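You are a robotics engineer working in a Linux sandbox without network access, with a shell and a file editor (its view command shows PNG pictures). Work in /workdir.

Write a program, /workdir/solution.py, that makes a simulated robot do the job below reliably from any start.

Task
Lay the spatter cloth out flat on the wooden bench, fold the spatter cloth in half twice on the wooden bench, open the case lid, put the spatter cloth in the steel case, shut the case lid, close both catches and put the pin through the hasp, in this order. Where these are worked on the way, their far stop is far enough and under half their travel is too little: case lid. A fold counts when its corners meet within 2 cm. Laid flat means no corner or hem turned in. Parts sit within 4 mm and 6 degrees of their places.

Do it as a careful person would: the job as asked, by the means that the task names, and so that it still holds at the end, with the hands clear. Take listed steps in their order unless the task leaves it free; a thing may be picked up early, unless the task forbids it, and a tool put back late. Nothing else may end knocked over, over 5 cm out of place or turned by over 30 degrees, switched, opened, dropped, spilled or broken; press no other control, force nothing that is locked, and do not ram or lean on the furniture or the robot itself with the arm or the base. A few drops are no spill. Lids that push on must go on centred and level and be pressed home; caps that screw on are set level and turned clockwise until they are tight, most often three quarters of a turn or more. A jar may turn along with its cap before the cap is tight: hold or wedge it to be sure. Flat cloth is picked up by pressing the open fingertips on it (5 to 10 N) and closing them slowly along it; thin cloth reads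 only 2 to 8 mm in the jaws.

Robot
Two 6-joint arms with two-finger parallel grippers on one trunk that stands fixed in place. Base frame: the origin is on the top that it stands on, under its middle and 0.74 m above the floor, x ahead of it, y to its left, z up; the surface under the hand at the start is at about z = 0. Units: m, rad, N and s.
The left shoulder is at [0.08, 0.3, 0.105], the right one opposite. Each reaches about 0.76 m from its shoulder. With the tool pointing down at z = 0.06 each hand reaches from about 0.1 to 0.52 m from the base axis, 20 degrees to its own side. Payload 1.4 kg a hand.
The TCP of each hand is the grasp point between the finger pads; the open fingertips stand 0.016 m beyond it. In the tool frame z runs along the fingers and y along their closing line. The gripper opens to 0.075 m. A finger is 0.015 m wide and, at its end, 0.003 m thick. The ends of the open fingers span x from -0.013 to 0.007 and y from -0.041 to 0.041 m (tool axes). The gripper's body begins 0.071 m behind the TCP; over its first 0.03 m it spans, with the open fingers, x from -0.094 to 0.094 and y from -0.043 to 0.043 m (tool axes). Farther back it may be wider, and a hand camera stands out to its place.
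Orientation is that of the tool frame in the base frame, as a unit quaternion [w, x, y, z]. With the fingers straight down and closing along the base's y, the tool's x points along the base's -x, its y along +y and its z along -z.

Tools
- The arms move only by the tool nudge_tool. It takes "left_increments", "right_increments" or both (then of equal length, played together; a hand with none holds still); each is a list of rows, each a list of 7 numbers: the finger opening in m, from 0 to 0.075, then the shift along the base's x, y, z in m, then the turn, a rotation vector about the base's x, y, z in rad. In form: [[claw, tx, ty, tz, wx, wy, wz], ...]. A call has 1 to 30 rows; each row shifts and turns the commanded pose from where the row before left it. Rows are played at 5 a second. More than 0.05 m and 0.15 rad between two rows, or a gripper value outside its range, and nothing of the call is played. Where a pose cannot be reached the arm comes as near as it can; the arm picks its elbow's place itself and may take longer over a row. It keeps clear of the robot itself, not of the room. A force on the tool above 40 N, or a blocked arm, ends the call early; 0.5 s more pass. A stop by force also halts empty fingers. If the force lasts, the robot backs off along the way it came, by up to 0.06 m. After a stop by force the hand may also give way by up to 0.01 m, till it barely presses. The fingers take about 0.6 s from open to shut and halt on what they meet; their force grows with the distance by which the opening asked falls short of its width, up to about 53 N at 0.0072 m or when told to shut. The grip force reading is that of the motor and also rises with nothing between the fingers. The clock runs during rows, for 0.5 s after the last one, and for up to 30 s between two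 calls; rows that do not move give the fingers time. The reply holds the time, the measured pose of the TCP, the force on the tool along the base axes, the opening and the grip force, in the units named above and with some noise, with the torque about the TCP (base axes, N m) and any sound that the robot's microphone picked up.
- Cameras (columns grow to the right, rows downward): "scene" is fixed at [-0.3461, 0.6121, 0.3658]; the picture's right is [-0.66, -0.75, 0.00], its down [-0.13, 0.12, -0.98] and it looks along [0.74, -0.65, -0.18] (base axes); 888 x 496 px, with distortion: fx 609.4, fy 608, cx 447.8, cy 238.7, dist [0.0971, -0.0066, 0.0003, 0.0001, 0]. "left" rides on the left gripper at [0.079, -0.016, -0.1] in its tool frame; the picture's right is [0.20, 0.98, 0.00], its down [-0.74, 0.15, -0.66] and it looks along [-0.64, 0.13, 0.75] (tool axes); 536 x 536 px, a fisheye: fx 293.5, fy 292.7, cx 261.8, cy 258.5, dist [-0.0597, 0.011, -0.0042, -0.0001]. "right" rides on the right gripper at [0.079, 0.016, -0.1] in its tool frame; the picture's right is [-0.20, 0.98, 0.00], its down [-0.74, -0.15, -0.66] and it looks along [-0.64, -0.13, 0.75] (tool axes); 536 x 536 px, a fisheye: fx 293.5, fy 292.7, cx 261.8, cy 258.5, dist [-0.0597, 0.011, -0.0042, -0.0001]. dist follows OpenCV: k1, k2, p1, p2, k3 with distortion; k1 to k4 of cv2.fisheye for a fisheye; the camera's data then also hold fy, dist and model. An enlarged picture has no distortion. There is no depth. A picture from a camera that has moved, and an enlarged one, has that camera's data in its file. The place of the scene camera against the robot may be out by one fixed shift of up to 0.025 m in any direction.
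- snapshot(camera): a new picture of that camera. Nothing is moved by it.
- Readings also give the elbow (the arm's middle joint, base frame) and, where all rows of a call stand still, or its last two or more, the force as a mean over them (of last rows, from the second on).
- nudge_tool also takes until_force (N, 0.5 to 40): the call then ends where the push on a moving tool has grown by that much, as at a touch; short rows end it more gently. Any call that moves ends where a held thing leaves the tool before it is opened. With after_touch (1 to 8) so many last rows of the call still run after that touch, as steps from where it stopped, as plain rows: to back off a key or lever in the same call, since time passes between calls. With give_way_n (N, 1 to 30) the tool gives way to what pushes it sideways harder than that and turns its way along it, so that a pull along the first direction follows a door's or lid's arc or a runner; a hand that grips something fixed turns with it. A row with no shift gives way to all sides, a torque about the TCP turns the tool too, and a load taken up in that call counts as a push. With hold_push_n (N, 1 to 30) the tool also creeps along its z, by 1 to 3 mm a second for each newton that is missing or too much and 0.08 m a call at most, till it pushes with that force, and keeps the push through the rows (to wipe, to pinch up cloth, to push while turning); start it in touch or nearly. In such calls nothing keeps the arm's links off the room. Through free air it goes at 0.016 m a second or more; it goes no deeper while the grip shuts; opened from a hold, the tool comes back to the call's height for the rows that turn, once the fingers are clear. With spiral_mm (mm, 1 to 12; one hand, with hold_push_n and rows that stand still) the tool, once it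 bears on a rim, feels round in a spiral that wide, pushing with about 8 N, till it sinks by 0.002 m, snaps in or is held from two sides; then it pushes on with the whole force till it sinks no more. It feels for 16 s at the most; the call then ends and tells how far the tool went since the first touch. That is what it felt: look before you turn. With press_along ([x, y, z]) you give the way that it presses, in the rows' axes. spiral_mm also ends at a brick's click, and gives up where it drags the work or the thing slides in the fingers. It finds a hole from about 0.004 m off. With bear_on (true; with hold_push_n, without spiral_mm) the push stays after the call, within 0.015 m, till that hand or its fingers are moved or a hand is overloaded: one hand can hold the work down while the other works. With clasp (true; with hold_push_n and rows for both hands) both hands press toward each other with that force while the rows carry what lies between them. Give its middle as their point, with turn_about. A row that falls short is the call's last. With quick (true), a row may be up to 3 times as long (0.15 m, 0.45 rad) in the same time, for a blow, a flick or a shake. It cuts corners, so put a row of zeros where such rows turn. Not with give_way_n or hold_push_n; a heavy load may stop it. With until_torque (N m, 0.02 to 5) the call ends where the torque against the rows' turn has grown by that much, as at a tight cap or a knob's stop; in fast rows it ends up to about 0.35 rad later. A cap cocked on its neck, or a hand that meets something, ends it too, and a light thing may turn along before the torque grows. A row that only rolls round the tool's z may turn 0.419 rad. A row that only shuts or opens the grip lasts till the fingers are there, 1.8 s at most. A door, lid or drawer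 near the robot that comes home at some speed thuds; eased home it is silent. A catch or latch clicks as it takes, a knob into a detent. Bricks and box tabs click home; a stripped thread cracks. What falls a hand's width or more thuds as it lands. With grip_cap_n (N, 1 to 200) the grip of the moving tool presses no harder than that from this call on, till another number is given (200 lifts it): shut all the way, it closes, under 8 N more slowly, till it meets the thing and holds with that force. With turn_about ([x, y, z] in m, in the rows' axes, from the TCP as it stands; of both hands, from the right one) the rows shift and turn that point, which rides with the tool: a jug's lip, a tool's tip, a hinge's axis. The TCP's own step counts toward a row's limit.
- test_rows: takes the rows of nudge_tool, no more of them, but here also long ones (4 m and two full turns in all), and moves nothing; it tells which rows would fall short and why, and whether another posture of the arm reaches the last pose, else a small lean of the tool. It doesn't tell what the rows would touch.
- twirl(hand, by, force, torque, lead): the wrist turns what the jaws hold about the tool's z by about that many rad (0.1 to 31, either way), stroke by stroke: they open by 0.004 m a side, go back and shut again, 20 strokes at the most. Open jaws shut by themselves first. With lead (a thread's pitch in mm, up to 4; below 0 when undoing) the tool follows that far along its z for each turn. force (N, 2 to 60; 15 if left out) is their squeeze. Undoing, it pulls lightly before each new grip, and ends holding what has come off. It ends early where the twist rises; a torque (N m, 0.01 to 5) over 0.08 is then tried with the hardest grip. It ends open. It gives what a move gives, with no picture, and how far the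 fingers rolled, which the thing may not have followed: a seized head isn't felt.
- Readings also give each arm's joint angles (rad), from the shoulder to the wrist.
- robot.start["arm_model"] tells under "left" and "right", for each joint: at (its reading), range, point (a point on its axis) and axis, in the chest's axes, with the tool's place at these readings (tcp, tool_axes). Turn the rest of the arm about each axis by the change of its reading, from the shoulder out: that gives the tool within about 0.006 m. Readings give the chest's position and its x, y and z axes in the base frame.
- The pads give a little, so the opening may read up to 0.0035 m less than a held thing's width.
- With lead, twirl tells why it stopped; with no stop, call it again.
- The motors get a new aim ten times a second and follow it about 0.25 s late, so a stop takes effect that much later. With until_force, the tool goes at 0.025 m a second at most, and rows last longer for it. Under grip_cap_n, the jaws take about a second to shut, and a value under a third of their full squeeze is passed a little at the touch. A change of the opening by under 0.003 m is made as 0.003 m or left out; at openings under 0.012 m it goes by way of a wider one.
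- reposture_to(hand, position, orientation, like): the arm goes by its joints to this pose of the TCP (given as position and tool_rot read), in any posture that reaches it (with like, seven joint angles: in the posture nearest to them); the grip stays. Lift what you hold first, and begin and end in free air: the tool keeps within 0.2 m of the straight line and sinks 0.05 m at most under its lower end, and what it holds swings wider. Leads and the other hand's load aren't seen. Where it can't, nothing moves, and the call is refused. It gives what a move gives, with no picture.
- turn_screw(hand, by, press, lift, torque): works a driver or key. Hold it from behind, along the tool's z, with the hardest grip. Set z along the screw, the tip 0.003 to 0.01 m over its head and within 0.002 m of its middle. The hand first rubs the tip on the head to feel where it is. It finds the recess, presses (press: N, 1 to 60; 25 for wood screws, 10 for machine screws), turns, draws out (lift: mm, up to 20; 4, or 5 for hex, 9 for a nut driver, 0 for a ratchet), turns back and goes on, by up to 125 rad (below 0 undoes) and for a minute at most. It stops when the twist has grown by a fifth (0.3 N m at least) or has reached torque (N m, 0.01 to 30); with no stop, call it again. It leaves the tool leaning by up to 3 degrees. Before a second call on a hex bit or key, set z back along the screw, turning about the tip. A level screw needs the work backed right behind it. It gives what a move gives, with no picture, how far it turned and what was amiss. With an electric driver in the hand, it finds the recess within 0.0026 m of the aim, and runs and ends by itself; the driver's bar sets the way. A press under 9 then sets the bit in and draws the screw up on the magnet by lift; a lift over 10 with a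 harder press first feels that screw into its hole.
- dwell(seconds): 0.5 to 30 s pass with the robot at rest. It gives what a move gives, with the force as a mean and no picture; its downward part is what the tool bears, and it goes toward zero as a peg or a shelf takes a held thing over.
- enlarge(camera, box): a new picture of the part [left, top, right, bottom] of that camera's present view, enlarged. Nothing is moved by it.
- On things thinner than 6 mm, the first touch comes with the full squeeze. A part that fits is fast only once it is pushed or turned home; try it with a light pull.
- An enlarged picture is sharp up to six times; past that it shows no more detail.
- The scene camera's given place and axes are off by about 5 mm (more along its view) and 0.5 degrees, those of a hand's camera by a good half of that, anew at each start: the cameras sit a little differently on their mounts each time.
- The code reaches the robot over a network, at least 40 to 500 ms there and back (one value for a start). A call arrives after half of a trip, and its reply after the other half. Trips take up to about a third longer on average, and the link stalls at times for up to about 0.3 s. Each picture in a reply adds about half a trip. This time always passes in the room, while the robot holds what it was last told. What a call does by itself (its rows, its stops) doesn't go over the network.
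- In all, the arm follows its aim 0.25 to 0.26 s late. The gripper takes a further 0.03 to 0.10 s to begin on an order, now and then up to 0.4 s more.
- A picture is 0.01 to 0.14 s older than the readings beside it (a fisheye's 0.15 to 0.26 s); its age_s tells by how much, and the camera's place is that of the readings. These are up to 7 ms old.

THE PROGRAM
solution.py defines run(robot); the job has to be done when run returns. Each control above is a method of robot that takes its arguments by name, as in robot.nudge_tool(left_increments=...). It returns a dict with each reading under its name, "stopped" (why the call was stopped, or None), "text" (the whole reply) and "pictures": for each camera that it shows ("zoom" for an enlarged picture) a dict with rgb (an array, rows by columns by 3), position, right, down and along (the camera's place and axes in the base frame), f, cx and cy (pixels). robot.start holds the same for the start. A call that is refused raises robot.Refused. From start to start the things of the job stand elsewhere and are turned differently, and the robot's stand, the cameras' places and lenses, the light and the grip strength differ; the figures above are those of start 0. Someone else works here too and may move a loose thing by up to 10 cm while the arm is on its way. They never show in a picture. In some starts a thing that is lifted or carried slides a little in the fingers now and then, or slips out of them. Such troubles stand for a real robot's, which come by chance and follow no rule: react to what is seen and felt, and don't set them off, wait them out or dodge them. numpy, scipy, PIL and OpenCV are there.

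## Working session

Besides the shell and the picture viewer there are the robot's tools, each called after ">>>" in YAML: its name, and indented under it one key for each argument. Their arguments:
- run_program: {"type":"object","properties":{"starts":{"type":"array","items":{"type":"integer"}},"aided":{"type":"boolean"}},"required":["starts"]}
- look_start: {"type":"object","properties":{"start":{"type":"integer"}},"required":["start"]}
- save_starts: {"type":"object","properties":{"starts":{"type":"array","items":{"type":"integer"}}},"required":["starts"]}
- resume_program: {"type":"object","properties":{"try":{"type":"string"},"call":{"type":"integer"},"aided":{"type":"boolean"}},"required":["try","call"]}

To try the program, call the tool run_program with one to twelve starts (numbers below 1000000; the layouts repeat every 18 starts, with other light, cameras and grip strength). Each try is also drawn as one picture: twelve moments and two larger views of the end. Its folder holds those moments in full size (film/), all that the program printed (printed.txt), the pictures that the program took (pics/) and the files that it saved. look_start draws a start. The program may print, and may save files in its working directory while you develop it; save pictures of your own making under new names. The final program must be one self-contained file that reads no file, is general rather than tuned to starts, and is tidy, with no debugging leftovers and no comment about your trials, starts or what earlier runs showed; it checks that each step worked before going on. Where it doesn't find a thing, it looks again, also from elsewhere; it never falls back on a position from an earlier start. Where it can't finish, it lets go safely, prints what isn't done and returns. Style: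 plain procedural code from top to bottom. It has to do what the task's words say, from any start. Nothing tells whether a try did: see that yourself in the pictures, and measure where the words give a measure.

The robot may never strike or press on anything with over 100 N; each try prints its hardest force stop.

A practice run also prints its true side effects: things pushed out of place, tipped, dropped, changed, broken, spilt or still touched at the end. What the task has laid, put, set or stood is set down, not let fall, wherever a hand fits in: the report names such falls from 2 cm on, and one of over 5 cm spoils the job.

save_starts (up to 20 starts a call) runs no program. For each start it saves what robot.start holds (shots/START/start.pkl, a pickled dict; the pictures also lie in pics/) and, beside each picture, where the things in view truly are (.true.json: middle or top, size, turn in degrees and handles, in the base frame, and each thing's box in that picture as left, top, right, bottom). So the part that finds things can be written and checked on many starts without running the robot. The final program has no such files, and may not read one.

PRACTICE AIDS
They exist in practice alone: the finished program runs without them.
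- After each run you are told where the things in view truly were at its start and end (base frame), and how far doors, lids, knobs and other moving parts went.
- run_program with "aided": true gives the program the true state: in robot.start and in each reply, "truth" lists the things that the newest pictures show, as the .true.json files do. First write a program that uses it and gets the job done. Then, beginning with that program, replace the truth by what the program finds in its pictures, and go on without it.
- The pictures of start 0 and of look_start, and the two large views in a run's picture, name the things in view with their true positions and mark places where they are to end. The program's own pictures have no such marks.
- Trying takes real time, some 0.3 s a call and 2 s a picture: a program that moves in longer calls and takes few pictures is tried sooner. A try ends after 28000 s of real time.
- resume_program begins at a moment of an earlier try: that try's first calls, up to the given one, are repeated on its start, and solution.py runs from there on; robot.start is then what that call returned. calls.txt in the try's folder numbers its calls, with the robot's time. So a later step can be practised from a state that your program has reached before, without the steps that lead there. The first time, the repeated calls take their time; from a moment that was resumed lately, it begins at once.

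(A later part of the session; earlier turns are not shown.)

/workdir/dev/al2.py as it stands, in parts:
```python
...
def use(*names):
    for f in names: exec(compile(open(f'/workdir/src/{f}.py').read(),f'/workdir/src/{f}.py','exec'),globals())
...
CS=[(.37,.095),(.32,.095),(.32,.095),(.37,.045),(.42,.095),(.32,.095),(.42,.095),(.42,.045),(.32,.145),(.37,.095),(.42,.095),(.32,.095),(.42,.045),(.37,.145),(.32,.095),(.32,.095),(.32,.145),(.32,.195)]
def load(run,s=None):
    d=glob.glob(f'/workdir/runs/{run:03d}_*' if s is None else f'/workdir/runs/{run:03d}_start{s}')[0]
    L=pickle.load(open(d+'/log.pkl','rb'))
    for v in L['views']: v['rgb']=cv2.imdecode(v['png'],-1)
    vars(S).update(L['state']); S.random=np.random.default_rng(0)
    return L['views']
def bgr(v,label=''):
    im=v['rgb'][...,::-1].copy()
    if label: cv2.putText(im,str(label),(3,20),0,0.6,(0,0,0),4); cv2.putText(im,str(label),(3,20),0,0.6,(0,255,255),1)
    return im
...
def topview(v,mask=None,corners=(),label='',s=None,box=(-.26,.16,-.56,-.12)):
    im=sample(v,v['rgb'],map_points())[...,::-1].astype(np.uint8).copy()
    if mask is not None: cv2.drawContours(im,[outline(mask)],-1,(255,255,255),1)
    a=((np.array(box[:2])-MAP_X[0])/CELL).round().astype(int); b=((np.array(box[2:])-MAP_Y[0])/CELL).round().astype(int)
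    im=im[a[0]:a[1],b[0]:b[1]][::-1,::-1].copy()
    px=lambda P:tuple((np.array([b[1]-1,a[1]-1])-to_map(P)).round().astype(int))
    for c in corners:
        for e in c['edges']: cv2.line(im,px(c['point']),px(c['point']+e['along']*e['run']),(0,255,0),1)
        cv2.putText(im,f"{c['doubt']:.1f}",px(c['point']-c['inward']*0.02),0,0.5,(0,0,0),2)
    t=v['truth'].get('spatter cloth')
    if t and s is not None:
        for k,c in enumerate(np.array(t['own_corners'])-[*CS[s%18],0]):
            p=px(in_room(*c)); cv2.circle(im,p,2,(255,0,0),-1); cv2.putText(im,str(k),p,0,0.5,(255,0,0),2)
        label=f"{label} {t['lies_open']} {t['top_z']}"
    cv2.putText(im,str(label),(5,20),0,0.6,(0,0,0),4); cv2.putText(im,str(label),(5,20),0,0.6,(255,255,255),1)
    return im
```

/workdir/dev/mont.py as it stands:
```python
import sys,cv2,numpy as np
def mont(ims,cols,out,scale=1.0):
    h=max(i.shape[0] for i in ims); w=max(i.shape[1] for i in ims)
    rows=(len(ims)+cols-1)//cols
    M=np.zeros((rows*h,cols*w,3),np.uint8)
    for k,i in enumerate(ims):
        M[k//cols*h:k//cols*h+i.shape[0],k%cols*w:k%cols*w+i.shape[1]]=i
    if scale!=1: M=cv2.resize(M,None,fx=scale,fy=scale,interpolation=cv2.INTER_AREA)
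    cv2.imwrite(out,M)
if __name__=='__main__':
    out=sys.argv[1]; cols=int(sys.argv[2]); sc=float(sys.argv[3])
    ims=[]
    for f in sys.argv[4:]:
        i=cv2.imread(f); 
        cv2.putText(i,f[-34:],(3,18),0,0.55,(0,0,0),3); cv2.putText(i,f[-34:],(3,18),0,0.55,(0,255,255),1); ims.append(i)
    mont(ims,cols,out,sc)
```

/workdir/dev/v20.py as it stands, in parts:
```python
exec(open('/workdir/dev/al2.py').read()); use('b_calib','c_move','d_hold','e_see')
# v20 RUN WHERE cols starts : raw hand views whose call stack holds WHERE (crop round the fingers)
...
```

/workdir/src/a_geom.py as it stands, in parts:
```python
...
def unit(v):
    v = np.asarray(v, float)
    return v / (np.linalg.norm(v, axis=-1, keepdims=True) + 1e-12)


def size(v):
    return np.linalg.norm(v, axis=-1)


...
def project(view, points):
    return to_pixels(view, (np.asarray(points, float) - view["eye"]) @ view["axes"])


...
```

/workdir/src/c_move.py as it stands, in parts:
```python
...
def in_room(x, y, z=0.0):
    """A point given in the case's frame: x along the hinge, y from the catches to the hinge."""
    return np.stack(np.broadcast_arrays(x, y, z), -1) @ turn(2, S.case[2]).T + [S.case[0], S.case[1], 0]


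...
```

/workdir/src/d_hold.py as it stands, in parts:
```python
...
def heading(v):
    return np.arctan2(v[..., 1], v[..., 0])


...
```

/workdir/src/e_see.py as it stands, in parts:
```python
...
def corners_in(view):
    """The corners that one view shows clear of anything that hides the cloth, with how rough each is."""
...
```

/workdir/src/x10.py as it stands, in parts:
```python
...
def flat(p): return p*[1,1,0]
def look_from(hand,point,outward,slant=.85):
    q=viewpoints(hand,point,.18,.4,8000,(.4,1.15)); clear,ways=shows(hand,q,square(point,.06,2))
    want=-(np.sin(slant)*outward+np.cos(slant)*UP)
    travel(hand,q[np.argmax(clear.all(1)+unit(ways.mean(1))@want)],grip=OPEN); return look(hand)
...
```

View /workdir/dev/a.png

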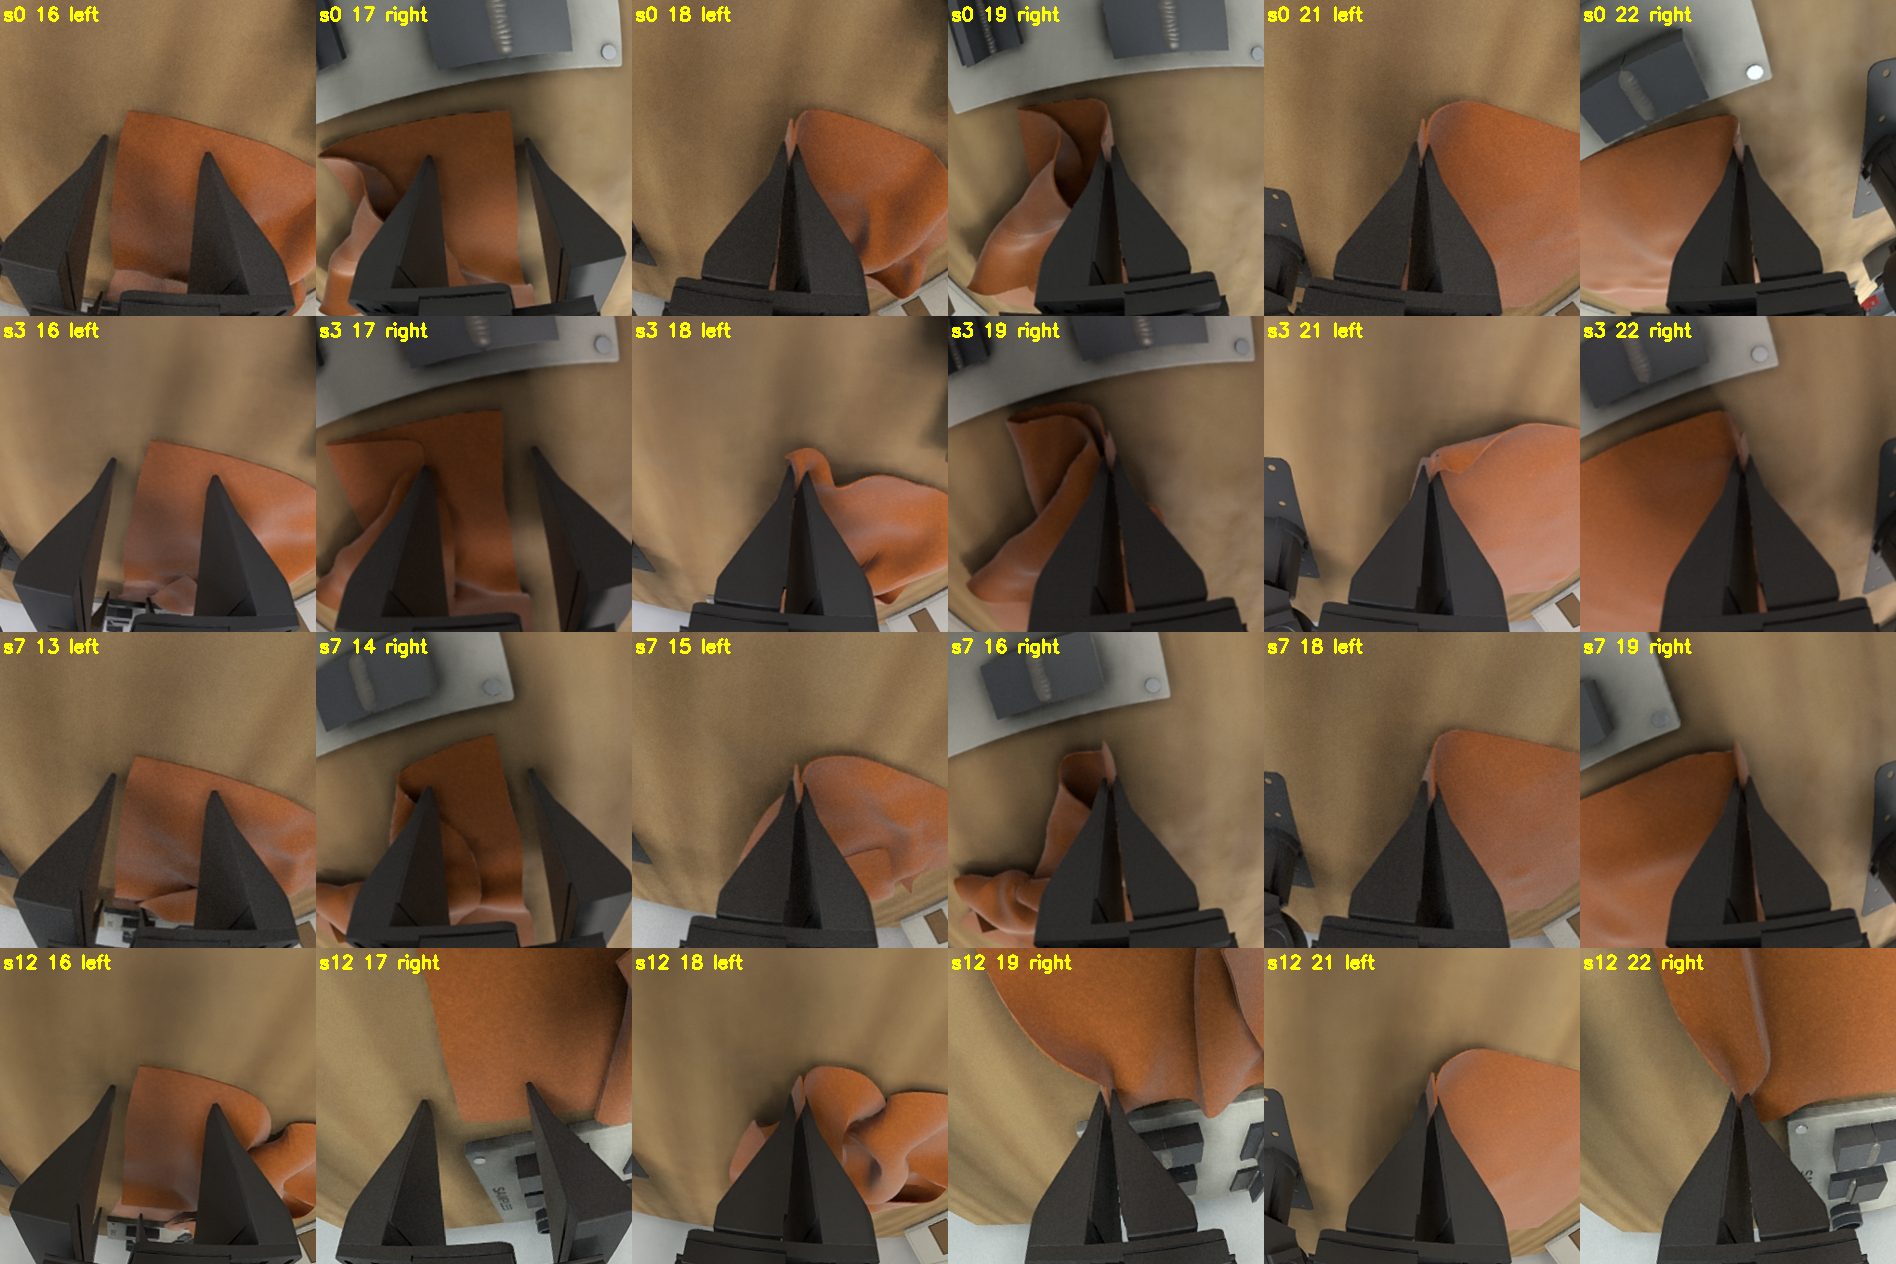

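```bash
cd /workdir; cat > /tmp/a.py <<'E'
exec(open('/workdir/dev/al2.py').read()); use('b_calib','c_move','d_hold','e_see')
ims=[]
for s in (1,2,8,13,17,10):
    V=load(18,s)
    for i,v in enumerate(V):
        if v['where'][-1]=='look_from':
            c=in_room(*(np.array(v['truth']['spatter cloth']['own_corners'][0])-[*CS[s],0])); u=project(v,c).round().astype(int)
            im=bgr(v); cv2.circle(im,tuple(u),4,(255,0,0),1); im=cv2.copyMakeBorder(im,100,100,100,100,0)[u[1]:u[1]+200,u[0]:u[0]+200]
            im=cv2.resize(im,(316,316),interpolation=cv2.INTER_CUBIC); w=unit(v['eye']-c); cs=[x for x in corners_in(v) if size(x['point']-c)<.012]
            cv2.putText(im,f"s{s} {v['hand']} {np.degrees(heading(w)):.0f} {np.degrees(np.arccos(w[2])):.0f} {[round(x['doubt'],1) for x in cs]}".replace('np.float64',''),(3,20),0,.55,(0,255,255),2); ims.append(im)
mont(ims,6,'/workdir/dev/a.png',1.0)
E
python /tmp/a.py
```

```text
(no output)
```

View /workdir/dev/a.png

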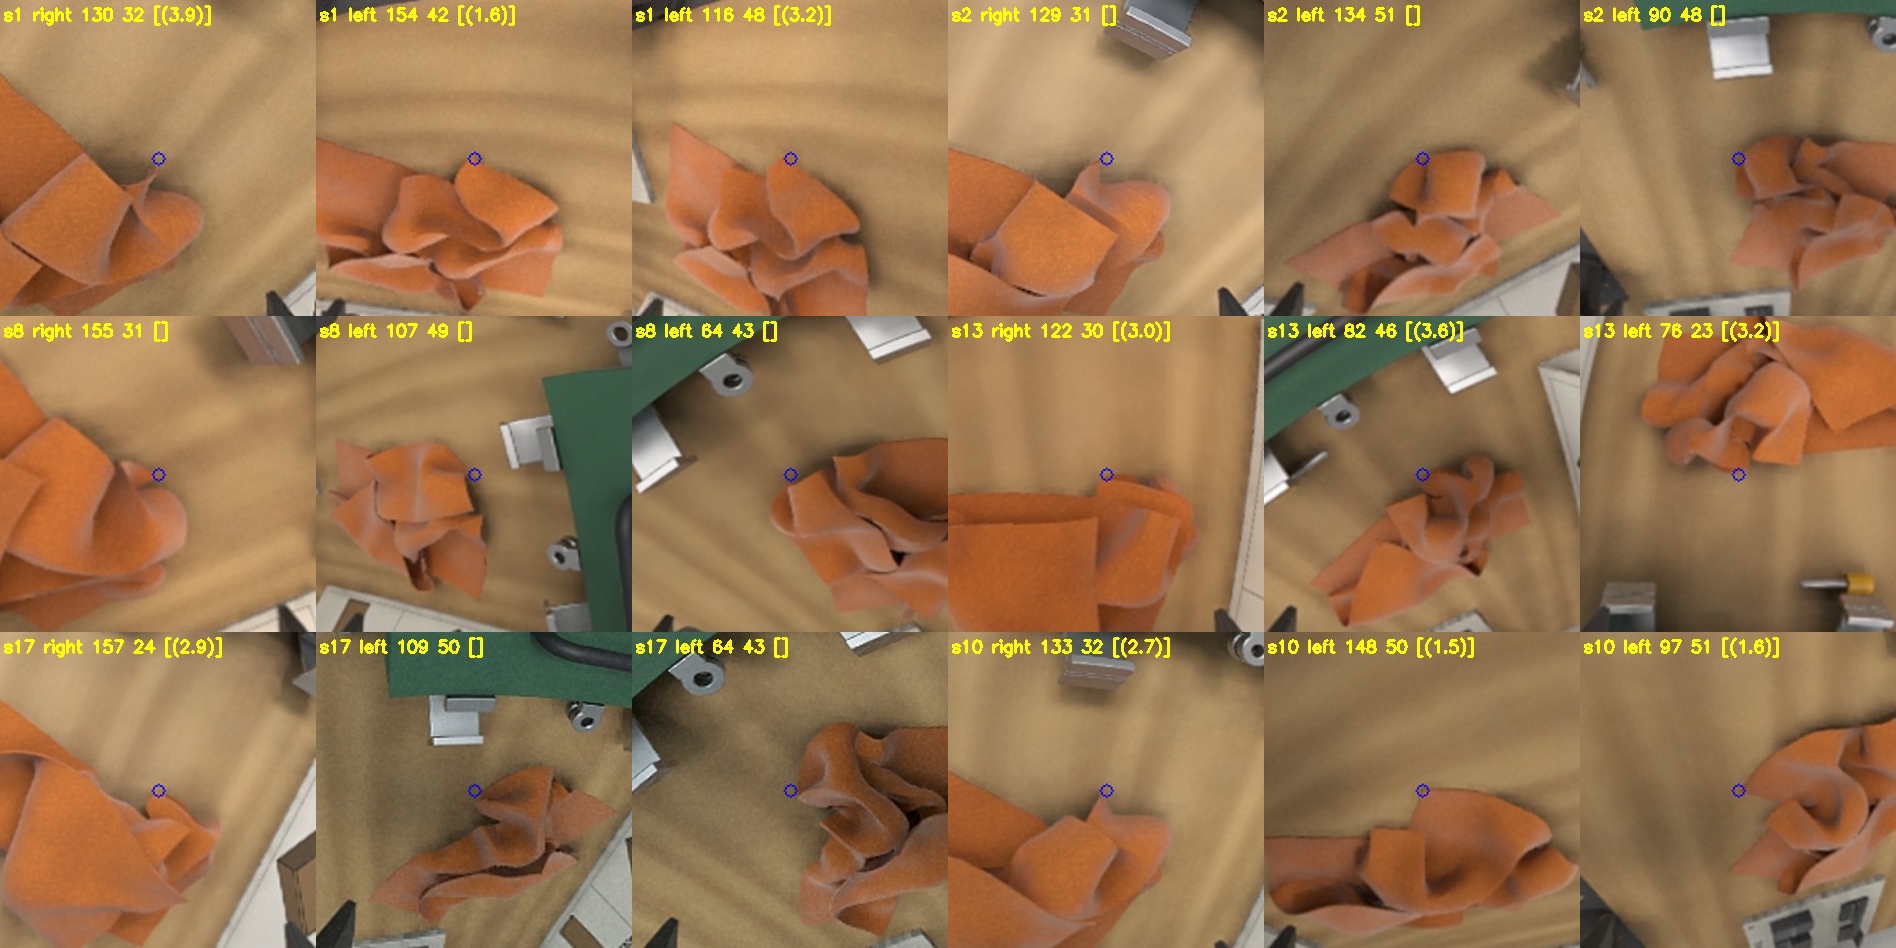

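```bash
cd /workdir; wc -l src/*.py dev/*.py | tail -60; cat src/a_geom.py src/c_move.py
```

```text
   168 src/a_geom.py
   113 src/b_calib.py
   304 src/c_move.py
   142 src/d_hold.py
    63 src/dev.py
   197 src/e_see.py
   119 src/f_flat.py
   269 src/h_case.py
    76 src/x10.py
    41 src/x8.py
    75 src/x9.py
    20 dev/al.py
    48 dev/al2.py
    36 dev/ba.py
    14 dev/body.py
    23 dev/e1.py
    29 dev/e2.py
    29 dev/e3.py
    48 dev/fake.py
    32 dev/fit.py
    27 dev/fit2.py
    26 dev/fit3.py
    29 dev/kin.py
    50 dev/lib0.py
    67 dev/lib1.py
   111 dev/lib2.py
     6 dev/mk.py
     7 dev/mk2.py
    16 dev/mont.py
     7 dev/savecal.py
    71 dev/sfm.py
    19 dev/t1.py
    10 dev/t10.py
    37 dev/t2.py
    21 dev/t3.py
    41 dev/t4.py
    12 dev/t5.py
    12 dev/t6.py
     7 dev/t7.py
    12 dev/t8.py
     9 dev/t9.py
    61 dev/tie.py
    12 dev/v15.py
    12 dev/v15b.py
    12 dev/v15c.py
    14 dev/v15d.py
    20 dev/v16.py
     8 dev/v17.py
    12 dev/v18.py
    10 dev/v19.py
    12 dev/v20.py
    21 dev/vc.py
    36 dev/vis0.py
    11 dev/vv.py
  2684 total
"""Lay the spatter cloth flat, fold it twice, shut it in the steel case, close the catches and pin the hasp."""
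from types import SimpleNamespace

import cv2
import numpy as np
from scipy.ndimage import label, map_coordinates
from scipy.optimize import least_squares
from scipy.spatial.transform import Rotation

# ---------------------------------------------------------------- the arms

SIDE = {"left": 1.0, "right": -1.0}
OTHER = {"left": "right", "right": "left"}
JOINT_LOW = np.array([-2.5, -1.536, 0.4, -1.536, -1.536, -2.059])
JOINT_HIGH = np.array([2.5, 2.059, 3.054, 1.536, 1.536, 2.059])
DOWN = np.diag([-1.0, 1.0, -1.0])
UP = np.array([0.0, 0.0, 1.0])
TIP = np.array([0.003, 0.0, 0.016])  # between the fingertips, in tool axes
OPEN = 0.075

S = SimpleNamespace()  # what the program knows of the robot and the bench


class Failed(Exception):
    """A step could not be done."""


def unit(v):
    v = np.asarray(v, float)
    return v / (np.linalg.norm(v, axis=-1, keepdims=True) + 1e-12)


def size(v):
    return np.linalg.norm(v, axis=-1)


def turn(axis, angle):
    """Rotation matrices about the x, y or z axis (0, 1, 2)."""
    angle = np.asarray(angle, float)
    i, j = (axis + 1) % 3, (axis + 2) % 3
    R = np.zeros(angle.shape + (3, 3))
    R[..., axis, axis] = 1
    R[..., i, i] = R[..., j, j] = np.cos(angle)
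    R[..., j, i] = np.sin(angle)
    R[..., i, j] = -np.sin(angle)
    return R


def spin(vector):
    return Rotation.from_rotvec(vector).as_matrix()


def arm_base(hand):
    return np.array([0.06, 0.3 * SIDE[hand], 0.105])


def links(hand, q):
    """Origin and axes of the upper arm, the forearm, the wrist and the tool at joint angles q."""
    q = np.moveaxis(np.asarray(q, float), -1, 0)
    post = turn(2, q[0])
    upper = post @ turn(1, q[1])
    fore = upper @ turn(1, q[2])
    wrist = fore @ turn(1, q[3])
    tool = wrist @ turn(0, q[4]) @ turn(2, q[5])
    shoulder = arm_base(hand) + post @ [0.02, 0, 0]
    elbow = shoulder + upper @ [0, 0, 0.264]
    swivel = elbow + fore @ [-0.06, 0, 0.245] + wrist @ [0, 0, 0.074]
    return (shoulder, upper), (elbow, fore), (swivel, wrist), (swivel + tool @ [0.044, 0, 0.1663], tool)


def forward(hand, q):
    return links(hand, q)[3]


def inverse(hand, p, R):
    """Joint angles for TCP poses; NaN where the arm is too short."""
    w = p - R @ [0.044, 0, 0.1663] - arm_base(hand)
    post = np.arctan2(w[..., 1], w[..., 0])
    M = turn(2, -post) @ R
    pitch = (np.arctan2(M[..., 0, 2], M[..., 2, 2]) + 1) % (2 * np.pi) - 1
    out = size(w[..., :2]) - 0.02 - 0.074 * np.sin(pitch)
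    up = w[..., 2] - 0.074 * np.cos(pitch)
    a, b = 0.264, np.hypot(0.06, 0.245)
    cosine = (out ** 2 + up ** 2 - a ** 2 - b ** 2) / (2 * a * b)
    bend = np.arccos(np.where(abs(cosine) > 1, np.nan, cosine))
    lift = np.arctan2(out, up) - np.arctan2(b * np.sin(bend), a + b * np.cos(bend))
    elbow = bend + np.arctan2(0.06, 0.245)
    swing = -np.arcsin(np.clip(M[..., 1, 2], -1, 1))
    return np.stack([post, lift, elbow, pitch - lift - elbow, swing, np.arctan2(M[..., 1, 0], M[..., 1, 1])], -1)


def joint_room(q):
    """How far the tightest joint is from its limit, or the wrist from over the base; negative out of reach."""
    pitch = np.cumsum(q[..., 1:4], -1)
    out = 0.02 + np.sin(pitch) @ [0.264, 0.245, 0.074] - 0.06 * np.cos(pitch[..., 1])
    return np.nan_to_num(np.minimum(np.minimum(q - JOINT_LOW, JOINT_HIGH - q).min(-1), 4 * (out - 0.05)), nan=-1.0)


def read_joints(reply, hand):
    j, s = reply[hand + "_joint angles"], -SIDE[hand]
    return np.array([s * j[0], j[1], j[3], j[4], s * (j[5] - np.pi / 2), s * j[6]])


def true_tool(hand, q, errors):
    """The true TCP pose at readings q. errors: joint offsets, base shift, camera shift and turn, base tilt."""
    p, R = forward(hand, q + errors[:6])
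    tilt = spin([*errors[15:], 0])
    return (p - arm_base(hand)) @ tilt.T + arm_base(hand) + errors[6:9], tilt @ R


def readings_for(hand, p, R):
    """The joint readings at which the TCP truly has this pose."""
    errors = S.errors[hand]
    tilt = spin([*errors[15:], 0])
    return inverse(hand, (p - arm_base(hand) - errors[6:9]) @ tilt + arm_base(hand), tilt.T @ R) - errors[:6]


def true_camera(hand, q, errors):
    p, R = true_tool(hand, q, errors)
    s = SIDE[hand]
    along, right = unit([-0.643, 0.133 * s, 0.754]), unit([0.203 * s, 0.979, 0])
    down = unit(np.cross(along, right))
    mount = np.column_stack([np.cross(down, along), down, along])
    return p + R @ ([0.079, -0.0163 * s, -0.1002] + errors[9:12]), R @ spin(errors[12:15]) @ mount


# ---------------------------------------------------------------- the cameras

def to_pixels(view, X):
    """Pixels of points given in the camera's own axes."""
    r = np.hypot(X[..., 0], X[..., 1]) + 1e-12
    if view.get("model") == "fisheye":
        t = np.minimum(np.arctan2(r, X[..., 2]), 1.5)
        scale = t * np.polyval([*view["dist"][3::-1], 1], t * t) / r
    else:
        scale = 1 / np.maximum(X[..., 2], 1e-6)
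    return X[..., :2] * scale[..., None] * [view["f"], view.get("fy", view["f"])] + [view["cx"], view["cy"]]


def to_rays(view, pixels):
    """Directions of pixels in the camera's own axes."""
    xy = (np.asarray(pixels, float) - [view["cx"], view["cy"]]) / [view["f"], view.get("fy", view["f"])]
    t = r = size(xy)[..., None]
    if view.get("model") == "fisheye":
        for _ in range(8):
            t = np.minimum(r / np.polyval([*view["dist"][3::-1], 1], t * t), 1.5)
    else:
        t = np.arctan(r)
    return np.concatenate([unit(xy) * np.sin(t), np.cos(t)], -1)


def project(view, points):
    return to_pixels(view, (np.asarray(points, float) - view["eye"]) @ view["axes"])


def rays(view, pixels):
    return to_rays(view, pixels) @ view["axes"].T


def on_plane(view, pixels, z):
    d = rays(view, pixels)
    return view["eye"] + d * ((z - view["eye"][2]) / np.minimum(d[..., 2:], -1e-6))


def sample(view, image, points):
    """The values of an image of this view at a grid of points in the room."""
    uv = project(view, points).astype(np.float32)
    return cv2.remap(image.astype(np.float32), uv[..., 0], uv[..., 1], cv2.INTER_LINEAR)


# ---------------------------------------------------------------- keeping clear

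def in_room(x, y, z=0.0):
    """A point given in the case's frame: x along the hinge, y from the catches to the hinge."""
    return np.stack(np.broadcast_arrays(x, y, z), -1) @ turn(2, S.case[2]).T + [S.case[0], S.case[1], 0]


def in_case(points):
    return (np.asarray(points, float) - [S.case[0], S.case[1], 0]) @ turn(2, S.case[2])


def body(hand, q, grip):
    """Centres and radii of spheres that cover the arm. The fingers come first and the upper arm last."""
    half = grip / 2
    finger = ((0.002, 0.002, 0.012, 0.004), (-0.002, 0.003, 0, 0.008), (-0.008, 0.004, -0.015, 0.012),
              (-0.012, 0.007, -0.035, 0.016), (-0.006, 0.012, -0.058, 0.015), (-0.04, 0.008, -0.052, 0.02),
              (-0.08, 0.012, -0.06, 0.014))
    gripper = [[x, side * (half + y), z, r] for x, y, z, r in finger for side in (1, -1)]
    gripper += [[x, y, -0.083, 0.017] for x in (-0.078, -0.044, -0.012) for y in (-0.03, 0.03)]
    gripper += [[-0.07, 0, -0.105, 0.03], [-0.044, 0, -0.115, 0.034], [-0.044, 0, -0.15, 0.034],
                [0.03, -0.008 * SIDE[hand], -0.11, 0.01], [0.085, -0.016 * SIDE[hand], -0.104, 0.02]]
    parts = ([[0, 0, z, 0.038] for z in (0, 0.07, 0.14, 0.2)],
             [[0, 0, 0, 0.05]] + [[-0.06, 0, z, 0.035] for z in (0.05, 0.11, 0.17)],
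             [[-0.07, 0, 0, 0.044], [-0.03, 0, -0.04, 0.035], [0, 0, -0.074, 0.045]], gripper)
    centres = [origin[..., None, :] + np.array(part)[:, :3] @ np.swapaxes(R, -1, -2)
               for (origin, R), part in zip(links(hand, q + S.errors[hand][:6]), parts)]
    radii = np.concatenate([np.array(part)[:, 3] for part in parts[::-1]])
    return np.concatenate(centres[::-1], -2) + S.errors[hand][6:9], radii


def box_distance(points, low, high):
    gap = np.maximum(np.array(low) - points, points - np.array(high))
    return size(np.maximum(gap, 0)) + np.minimum(gap.max(-1), 0)


def clearance(hand, q, grip=OPEN, floor=0.0, case=True, other=True):
    """The arm's least distance from the room. The bench counts as `floor` high, and not for the fingers at 0."""
    centres, radii = body(hand, q, grip)
    own = size(centres[..., :-4, None, :] - centres[..., None, -4:-1, :]).min(-1) - radii[-1] - 0.008
    own[..., -4:] = 1
    centres, radii = centres[..., :-4, :], radii[:-4]
    local = in_case(centres)
    bench = centres[..., 2] - floor
    if floor == 0:
        bench[..., :8] = 1
    gaps = [own, bench, 0.866 * (S.far - local[..., 0]) + 0.5 * local[..., 2],
            box_distance(local, [-1, -2, -1], [-0.025, S.side, 0.045]), box_distance(local, [-1, 0.2, -1], [1, 2, 0.075]),
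            size(centres[..., :2]) - np.where(centres[..., 2] < 0.12, 0.055, 0.03),
            size(centres - arm_base(hand) + [0, 0, 0.05]) - 0.06]
    if case:
        gaps += [box_distance(local, [-0.112, -0.115, -1], [0.112, 0.12, 0.056]),
                 box_distance(local, [-0.14, -0.087, -1], [0, -0.063, 0.056]),
                 box_distance(local, [-0.088, -0.172, -1], [0.088, -0.1, 0.042]),
                 box_distance(local, [-0.088, -0.14, -1], [0.088, -0.1, 0.06]),
                 box_distance(local, [-0.052, -0.072, -1], [0.052, -0.058, 0.088])]
        if S.lid_open:
            gaps.append(box_distance(local, [-0.112, 0.11, -1], [0.112, 0.19, 0.29]))
    if other is not False:
        theirs, their_radii = body(OTHER[hand], joints(OTHER[hand]) if other is True else other, S.grip[OTHER[hand]])
        squares = (centres ** 2).sum(-1)[..., None] - 2 * centres @ np.swapaxes(theirs, -1, -2) + (theirs ** 2).sum(-1)[..., None, :]
        gaps.append((np.sqrt(abs(squares)) - their_radii).min(-1) - 0.025)
    return np.nan_to_num((np.min(gaps, 0) - radii).min(-1), nan=-1.0)


# ---------------------------------------------------------------- moving

def joints(hand):
    return read_joints(S.reply, hand)


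def tip_pose(hand):
    p, R = true_tool(hand, joints(hand), S.errors[hand])
    return p + R @ TIP, R


def joints_at(hand, tip, R):
    return readings_for(hand, tip - R @ TIP, R)


def width(hand):
    return S.reply[hand + "_grip_width"]


def angle_between(A, B):
    return np.arccos(np.clip(((A * B).sum((-1, -2)) - 1) / 2, -1, 1))


def hand_axes(yaw, lean=0.0):
    """Fingers down and closing across the heading `yaw`, their tips leaning forward along it."""
    return turn(2, yaw) @ turn(1, -np.asarray(lean)) @ DOWN


def play(rows, **options):
    """Send rows to the hands. Returns why they were stopped, if they were."""
    for first in range(0, max(map(len, rows.values())), 30):
        part = {hand: np.array(r[first:first + 30], float) for hand, r in rows.items()}
        S.reply = S.robot.nudge_tool(**{hand + "_increments": r.tolist() for hand, r in part.items()}, **options)
        S.grip.update({hand: r[-1, 0] for hand, r in part.items()})
        if S.reply["stopped"]:
            return S.reply["stopped"]
    return None


def follow(paths, step=0.035, grip=None, **options):
    """Run the hands together along finely spaced paths of joint readings, at most `step` a row."""
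    poses = {hand: forward(hand, path) for hand, path in paths.items()}
    if any(np.isnan(p).any() for p, _ in poses.values()):
        raise Failed("a place is out of reach")
    effort = np.max([np.maximum(size(np.diff(p, axis=0)) / step, angle_between(R[1:], R[:-1]) / 0.135)
                     for p, R in poses.values()], 0)
    effort = np.r_[0, np.cumsum(effort + 1e-6)]
    marks = np.linspace(0, effort[-1], int(effort[-1]) + 2)
    rows = {}
    for hand, path in paths.items():
        p, R = forward(hand, np.stack([np.interp(marks, effort, joint) for joint in np.transpose(path)], -1))
        turns = Rotation.from_matrix(R[1:] @ R[:-1].transpose(0, 2, 1)).as_rotvec()
        rows[hand] = np.c_[np.full(len(turns), S.grip[hand] if grip is None else grip), np.diff(p, axis=0), turns]
    return play(rows, **options)


def through(waypoints, pieces=12):
    """A finely spaced path through joint waypoints."""
    return np.concatenate([np.linspace(a, b, pieces, axis=-2) for a, b in zip(waypoints, waypoints[1:])], -2)


def line(hand, tip, R=None):
    """The joint path on which the fingertips go straight to a place."""
    start, R0 = tip_pose(hand)
    share = np.linspace(0, 1, 25)[:, None]
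    turning = np.zeros(3) if R is None else Rotation.from_matrix(R @ R0.T).as_rotvec()
    return joints_at(hand, start + share * (tip - start), spin(share * turning) @ R0)


def go(hand, tip, R=None, **options):
    return follow({hand: line(hand, tip, R)}, **options)


def shift(hands, by, step=0.03, **options):
    """Move the hands by a vector without turning them."""
    count = int(size(np.array(by, float)) / step) + 1
    return play({hand: [[S.grip[hand], *np.divide(by, count), 0, 0, 0]] * count for hand in hands}, **options)


def settle(aims, within=0.0012):
    """Take out what the soft joints leave between the fingertips and their aims."""
    for _ in range(4):
        misses = {hand: aim - tip_pose(hand)[0] for hand, aim in aims.items()}
        rows = {hand: [[S.grip[hand], *miss * min(1, 0.03 / size(miss)), 0, 0, 0]]
                for hand, miss in misses.items() if size(miss) > within}
        if not rows or play(rows):
            return


def fingers(hands, openings, **options):
    return play({hand: [[opening, 0, 0, 0, 0, 0, 0] for opening in openings] for hand in hands}, **options)


def travel(hand, goal, grip=None, floor=None):
    """Take the arm through free air to the joint readings `goal`, round what is in the way."""
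    start, floor = joints(hand), S.pile if floor is None else floor
    spread = np.linspace(0, 0.7, 240)[:, None] * [1, 1, 1, 1, 0.5, 0.3]
    vias = np.clip((start + goal) / 2 + spread * S.random.normal(size=spread.shape), JOINT_LOW + 0.06, JOINT_HIGH - 0.06)
    paths = through([start + 0 * vias, vias, goal + 0 * vias], 9)
    tight = np.maximum(0.03 - clearance(hand, paths, floor=floor), 0) + 0.3 * np.maximum(0.05 - joint_room(paths), 0)
    via = vias[np.argmin(size(vias - start) + size(vias - goal) + 1000 * (tight ** 2).sum(1) + 10 * tight.sum(1))]
    if follow({hand: through([start, via, goal], 20)}, step=0.045, grip=grip):
        raise Failed(f"the {hand} arm met something on its way")
    return size(forward(hand, joints(hand))[0] - forward(hand, goal)[0]) < 0.03


def park(hand):
    """Fold the arm back over its own base."""
    travel(hand, np.array([0.1 * SIDE[hand], -0.5, 1.95, 1.2, 0, 0]), grip=OPEN)


# ---------------------------------------------------------------- looking

def arms_in_sight(hand, q):
    """The spheres that can hide something from this hand's camera: its own arm above the wrist, and the other arm."""
    (own, own_radii), (theirs, their_radii) = body(hand, q, OPEN), body(OTHER[hand], joints(OTHER[hand]), OPEN)
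    fixed = np.r_[theirs, [arm_base(h) - 0.05 * UP for h in SIDE]]
    fixed = np.broadcast_to(fixed, own.shape[:-2] + fixed.shape)
    return np.concatenate([own[..., -8:, :], fixed], -2), np.r_[own_radii[-8:], their_radii, 0.05, 0.05] + 0.008


def look(hand, box=None):
    """A picture from a hand's camera, with the camera's true place."""
    if box is None:
        view = S.robot.snapshot(camera=hand)["pictures"][hand]
    else:
        view = S.robot.enlarge(camera=hand, box=[int(b) for b in box])["pictures"]["zoom"]
    view = dict(view, hand=hand, q=joints(hand), grip=width(hand), arms=arms_in_sight(hand, joints(hand)))
    view["eye"], view["axes"] = true_camera(hand, view["q"], S.errors[hand])
    keep_view(view)  # dev
    return view


def viewpoints(hand, target, near, far, count=6000, slants=(0, 1)):
    """Reachable joint readings from which the camera sees the target above the fingers."""
    slant, bearing, roll, distance = S.random.uniform([slants[0], 0, 0, near], [slants[1], 7, 7, far], (count, 4)).T
    camera = turn(2, bearing) @ turn(1, np.pi - slant) @ turn(2, roll)
    eye = target - camera[..., 2] * distance[:, None]
    eye0, axes0 = true_camera(hand, joints(hand), S.errors[hand])
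    p0, R0 = true_tool(hand, joints(hand), S.errors[hand])
    R = camera @ turn(0, -0.48) @ axes0.T @ R0
    q = readings_for(hand, eye + R @ (R0.T @ (p0 - eye0)), R)
    good = joint_room(q) > 0.1
    good[good] = clearance(hand, q[good], floor=S.pile) > 0.025
    return q[good]


def behind_arms(eye, directions, centres, radii):
    centres = centres - eye[..., None, :]
    grazing = np.sqrt(np.maximum((centres ** 2).sum(-1) - radii ** 2, 0))
    return (directions @ np.swapaxes(centres, -1, -2) > grazing[..., None, :]).any(-1)


def shows(hand, q, spots):
    """Which spots the camera has in clear sight at joint readings q, and the way from it to each."""
    eye, axes = true_camera(hand, q, S.errors[hand])
    lens = S.robot.start["pictures"][hand]
    ways = spots - eye[..., None, :]
    u, v = np.moveaxis(to_pixels(lens, ways @ axes) - [lens["cx"], lens["cy"]], -1, 0)
    clear = (np.hypot(u, v) < 245) & (v < 0.6 * np.maximum(0, abs(u) - 100) - 55)
    return clear & ~behind_arms(eye, unit(ways), *arms_in_sight(hand, q)), ways


def look_over(hand, spots, views=(), distance=0.35, from_side=False):
    """Take the picture that adds most to what the views so far show of these spots."""
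    spots = np.reshape(spots, (-1, 3))
    q = viewpoints(hand, spots.mean(0), 0.6 * distance, 1.5 * distance, 8000, (1.2, 1.7) if from_side else (0, 1))
    if len(q) == 0:
        raise Failed("there is no view of a place")
    clear, ways = shows(hand, q, spots)
    worth = clear * abs(from_side - unit(ways)[..., 2] ** 2) * np.minimum(distance / size(ways), 1)
    for view in views:
        seen, old_ways = shows(view["hand"], view["q"], spots)
        worth *= np.where(seen, 0.4 * np.minimum(size(unit(ways) - unit(old_ways)) / 0.45, 1), 1)
    travel(hand, q[np.argmax(worth.sum(1) / (1 + 0.04 * size(q - joints(hand))))], grip=OPEN)
    return look(hand)


def square(middle, side, count=5):
    """A level grid of spots about a point."""
    steps = np.linspace(-side / 2, side / 2, count)
    return middle + np.array([[x, y, 0] for x in steps for y in steps])


def rough_case(view):
    """The place (x, y, yaw) of the shut case, if this view shows most of it."""
    mask = case_mask(view)
    if mask is None:
        return None
    points = on_plane(view, outline(mask), CASE_TOP)[:, :2]
    middle, sides, angle = cv2.minAreaRect(points.astype(np.float32) * 1000)
    if min(sides) < 150 or max(sides) > 330:
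        return None
    yaws = np.radians(angle) + np.arange(4) * np.pi / 2
    lid = np.stack(np.meshgrid(np.linspace(-0.05, 0.05, 20), np.linspace(-0.09, -0.04, 20), [0.075]), -1)[:, :, 0]
    dark = view["rgb"][..., 1] < 0.6 * np.median(view["rgb"][mask][:, 1])
    handle = [sample(view, dark, lid @ turn(2, yaw).T + np.r_[middle, 0] / 1000).mean() + np.cos(yaw) for yaw in yaws]
    return np.r_[np.array(middle) / 1000, (yaws[np.argmax(handle)] + np.pi) % (2 * np.pi) - np.pi]


def find_case():
    """Find the case, and from views all round it what the readings of each arm are out by."""
    rest = {hand: joints(hand) for hand in SIDE}
    for hand in SIDE:
        shift([hand], [-0.08, 0, 0.02])
        park(hand)
    for hand, y in (("left", 0.1), ("right", -0.1), ("left", 0.3), ("right", -0.3)):
        case = rough_case(look_over(hand, square([0.35, y, 0], 0.3)))
        if case is not None:
            break
        park(hand)
    else:
        raise Failed("the case was not found")
    S.case, views = case, []
    for _ in range(2):
        for hand in ("left", "right"):
            park(OTHER[hand])
            q = viewpoints(hand, in_room(0, 0, CASE_TOP), 0.2, 0.45, 12000)
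            chosen = [q[0]]
            while len(chosen) < 10:
                chosen.append(q[np.argmax(size((q[:, None] - chosen) * [2, 1.5, 1.5, 1.5, 1, 0.7]).min(1))])
            while chosen:
                travel(hand, chosen.pop(np.argmin(size(chosen - joints(hand)))))
                views.append(look(hand))
        S.case, S.errors, left_over = fit_errors(views, S.case, rest)
        note("case", S.case, "left over", np.percentile(left_over, [50, 80, 100]) * 293, len(left_over))  # dev
        if np.percentile(left_over, 80) < 0.008:
            return
    raise Failed("the views of the case do not agree")


def begin(robot):
    S.robot, S.reply = robot, robot.start
    S.grip = {hand: OPEN for hand in SIDE}
    S.errors = {hand: 0 * ERROR_SPREAD for hand in SIDE}
    S.random = np.random.default_rng(0)
    S.case, S.lid_open = np.array([0.36, 0.1, 0.0]), False
    S.far, S.side, S.pile, S.held = 0.12, -0.505, 0.09, {}
```

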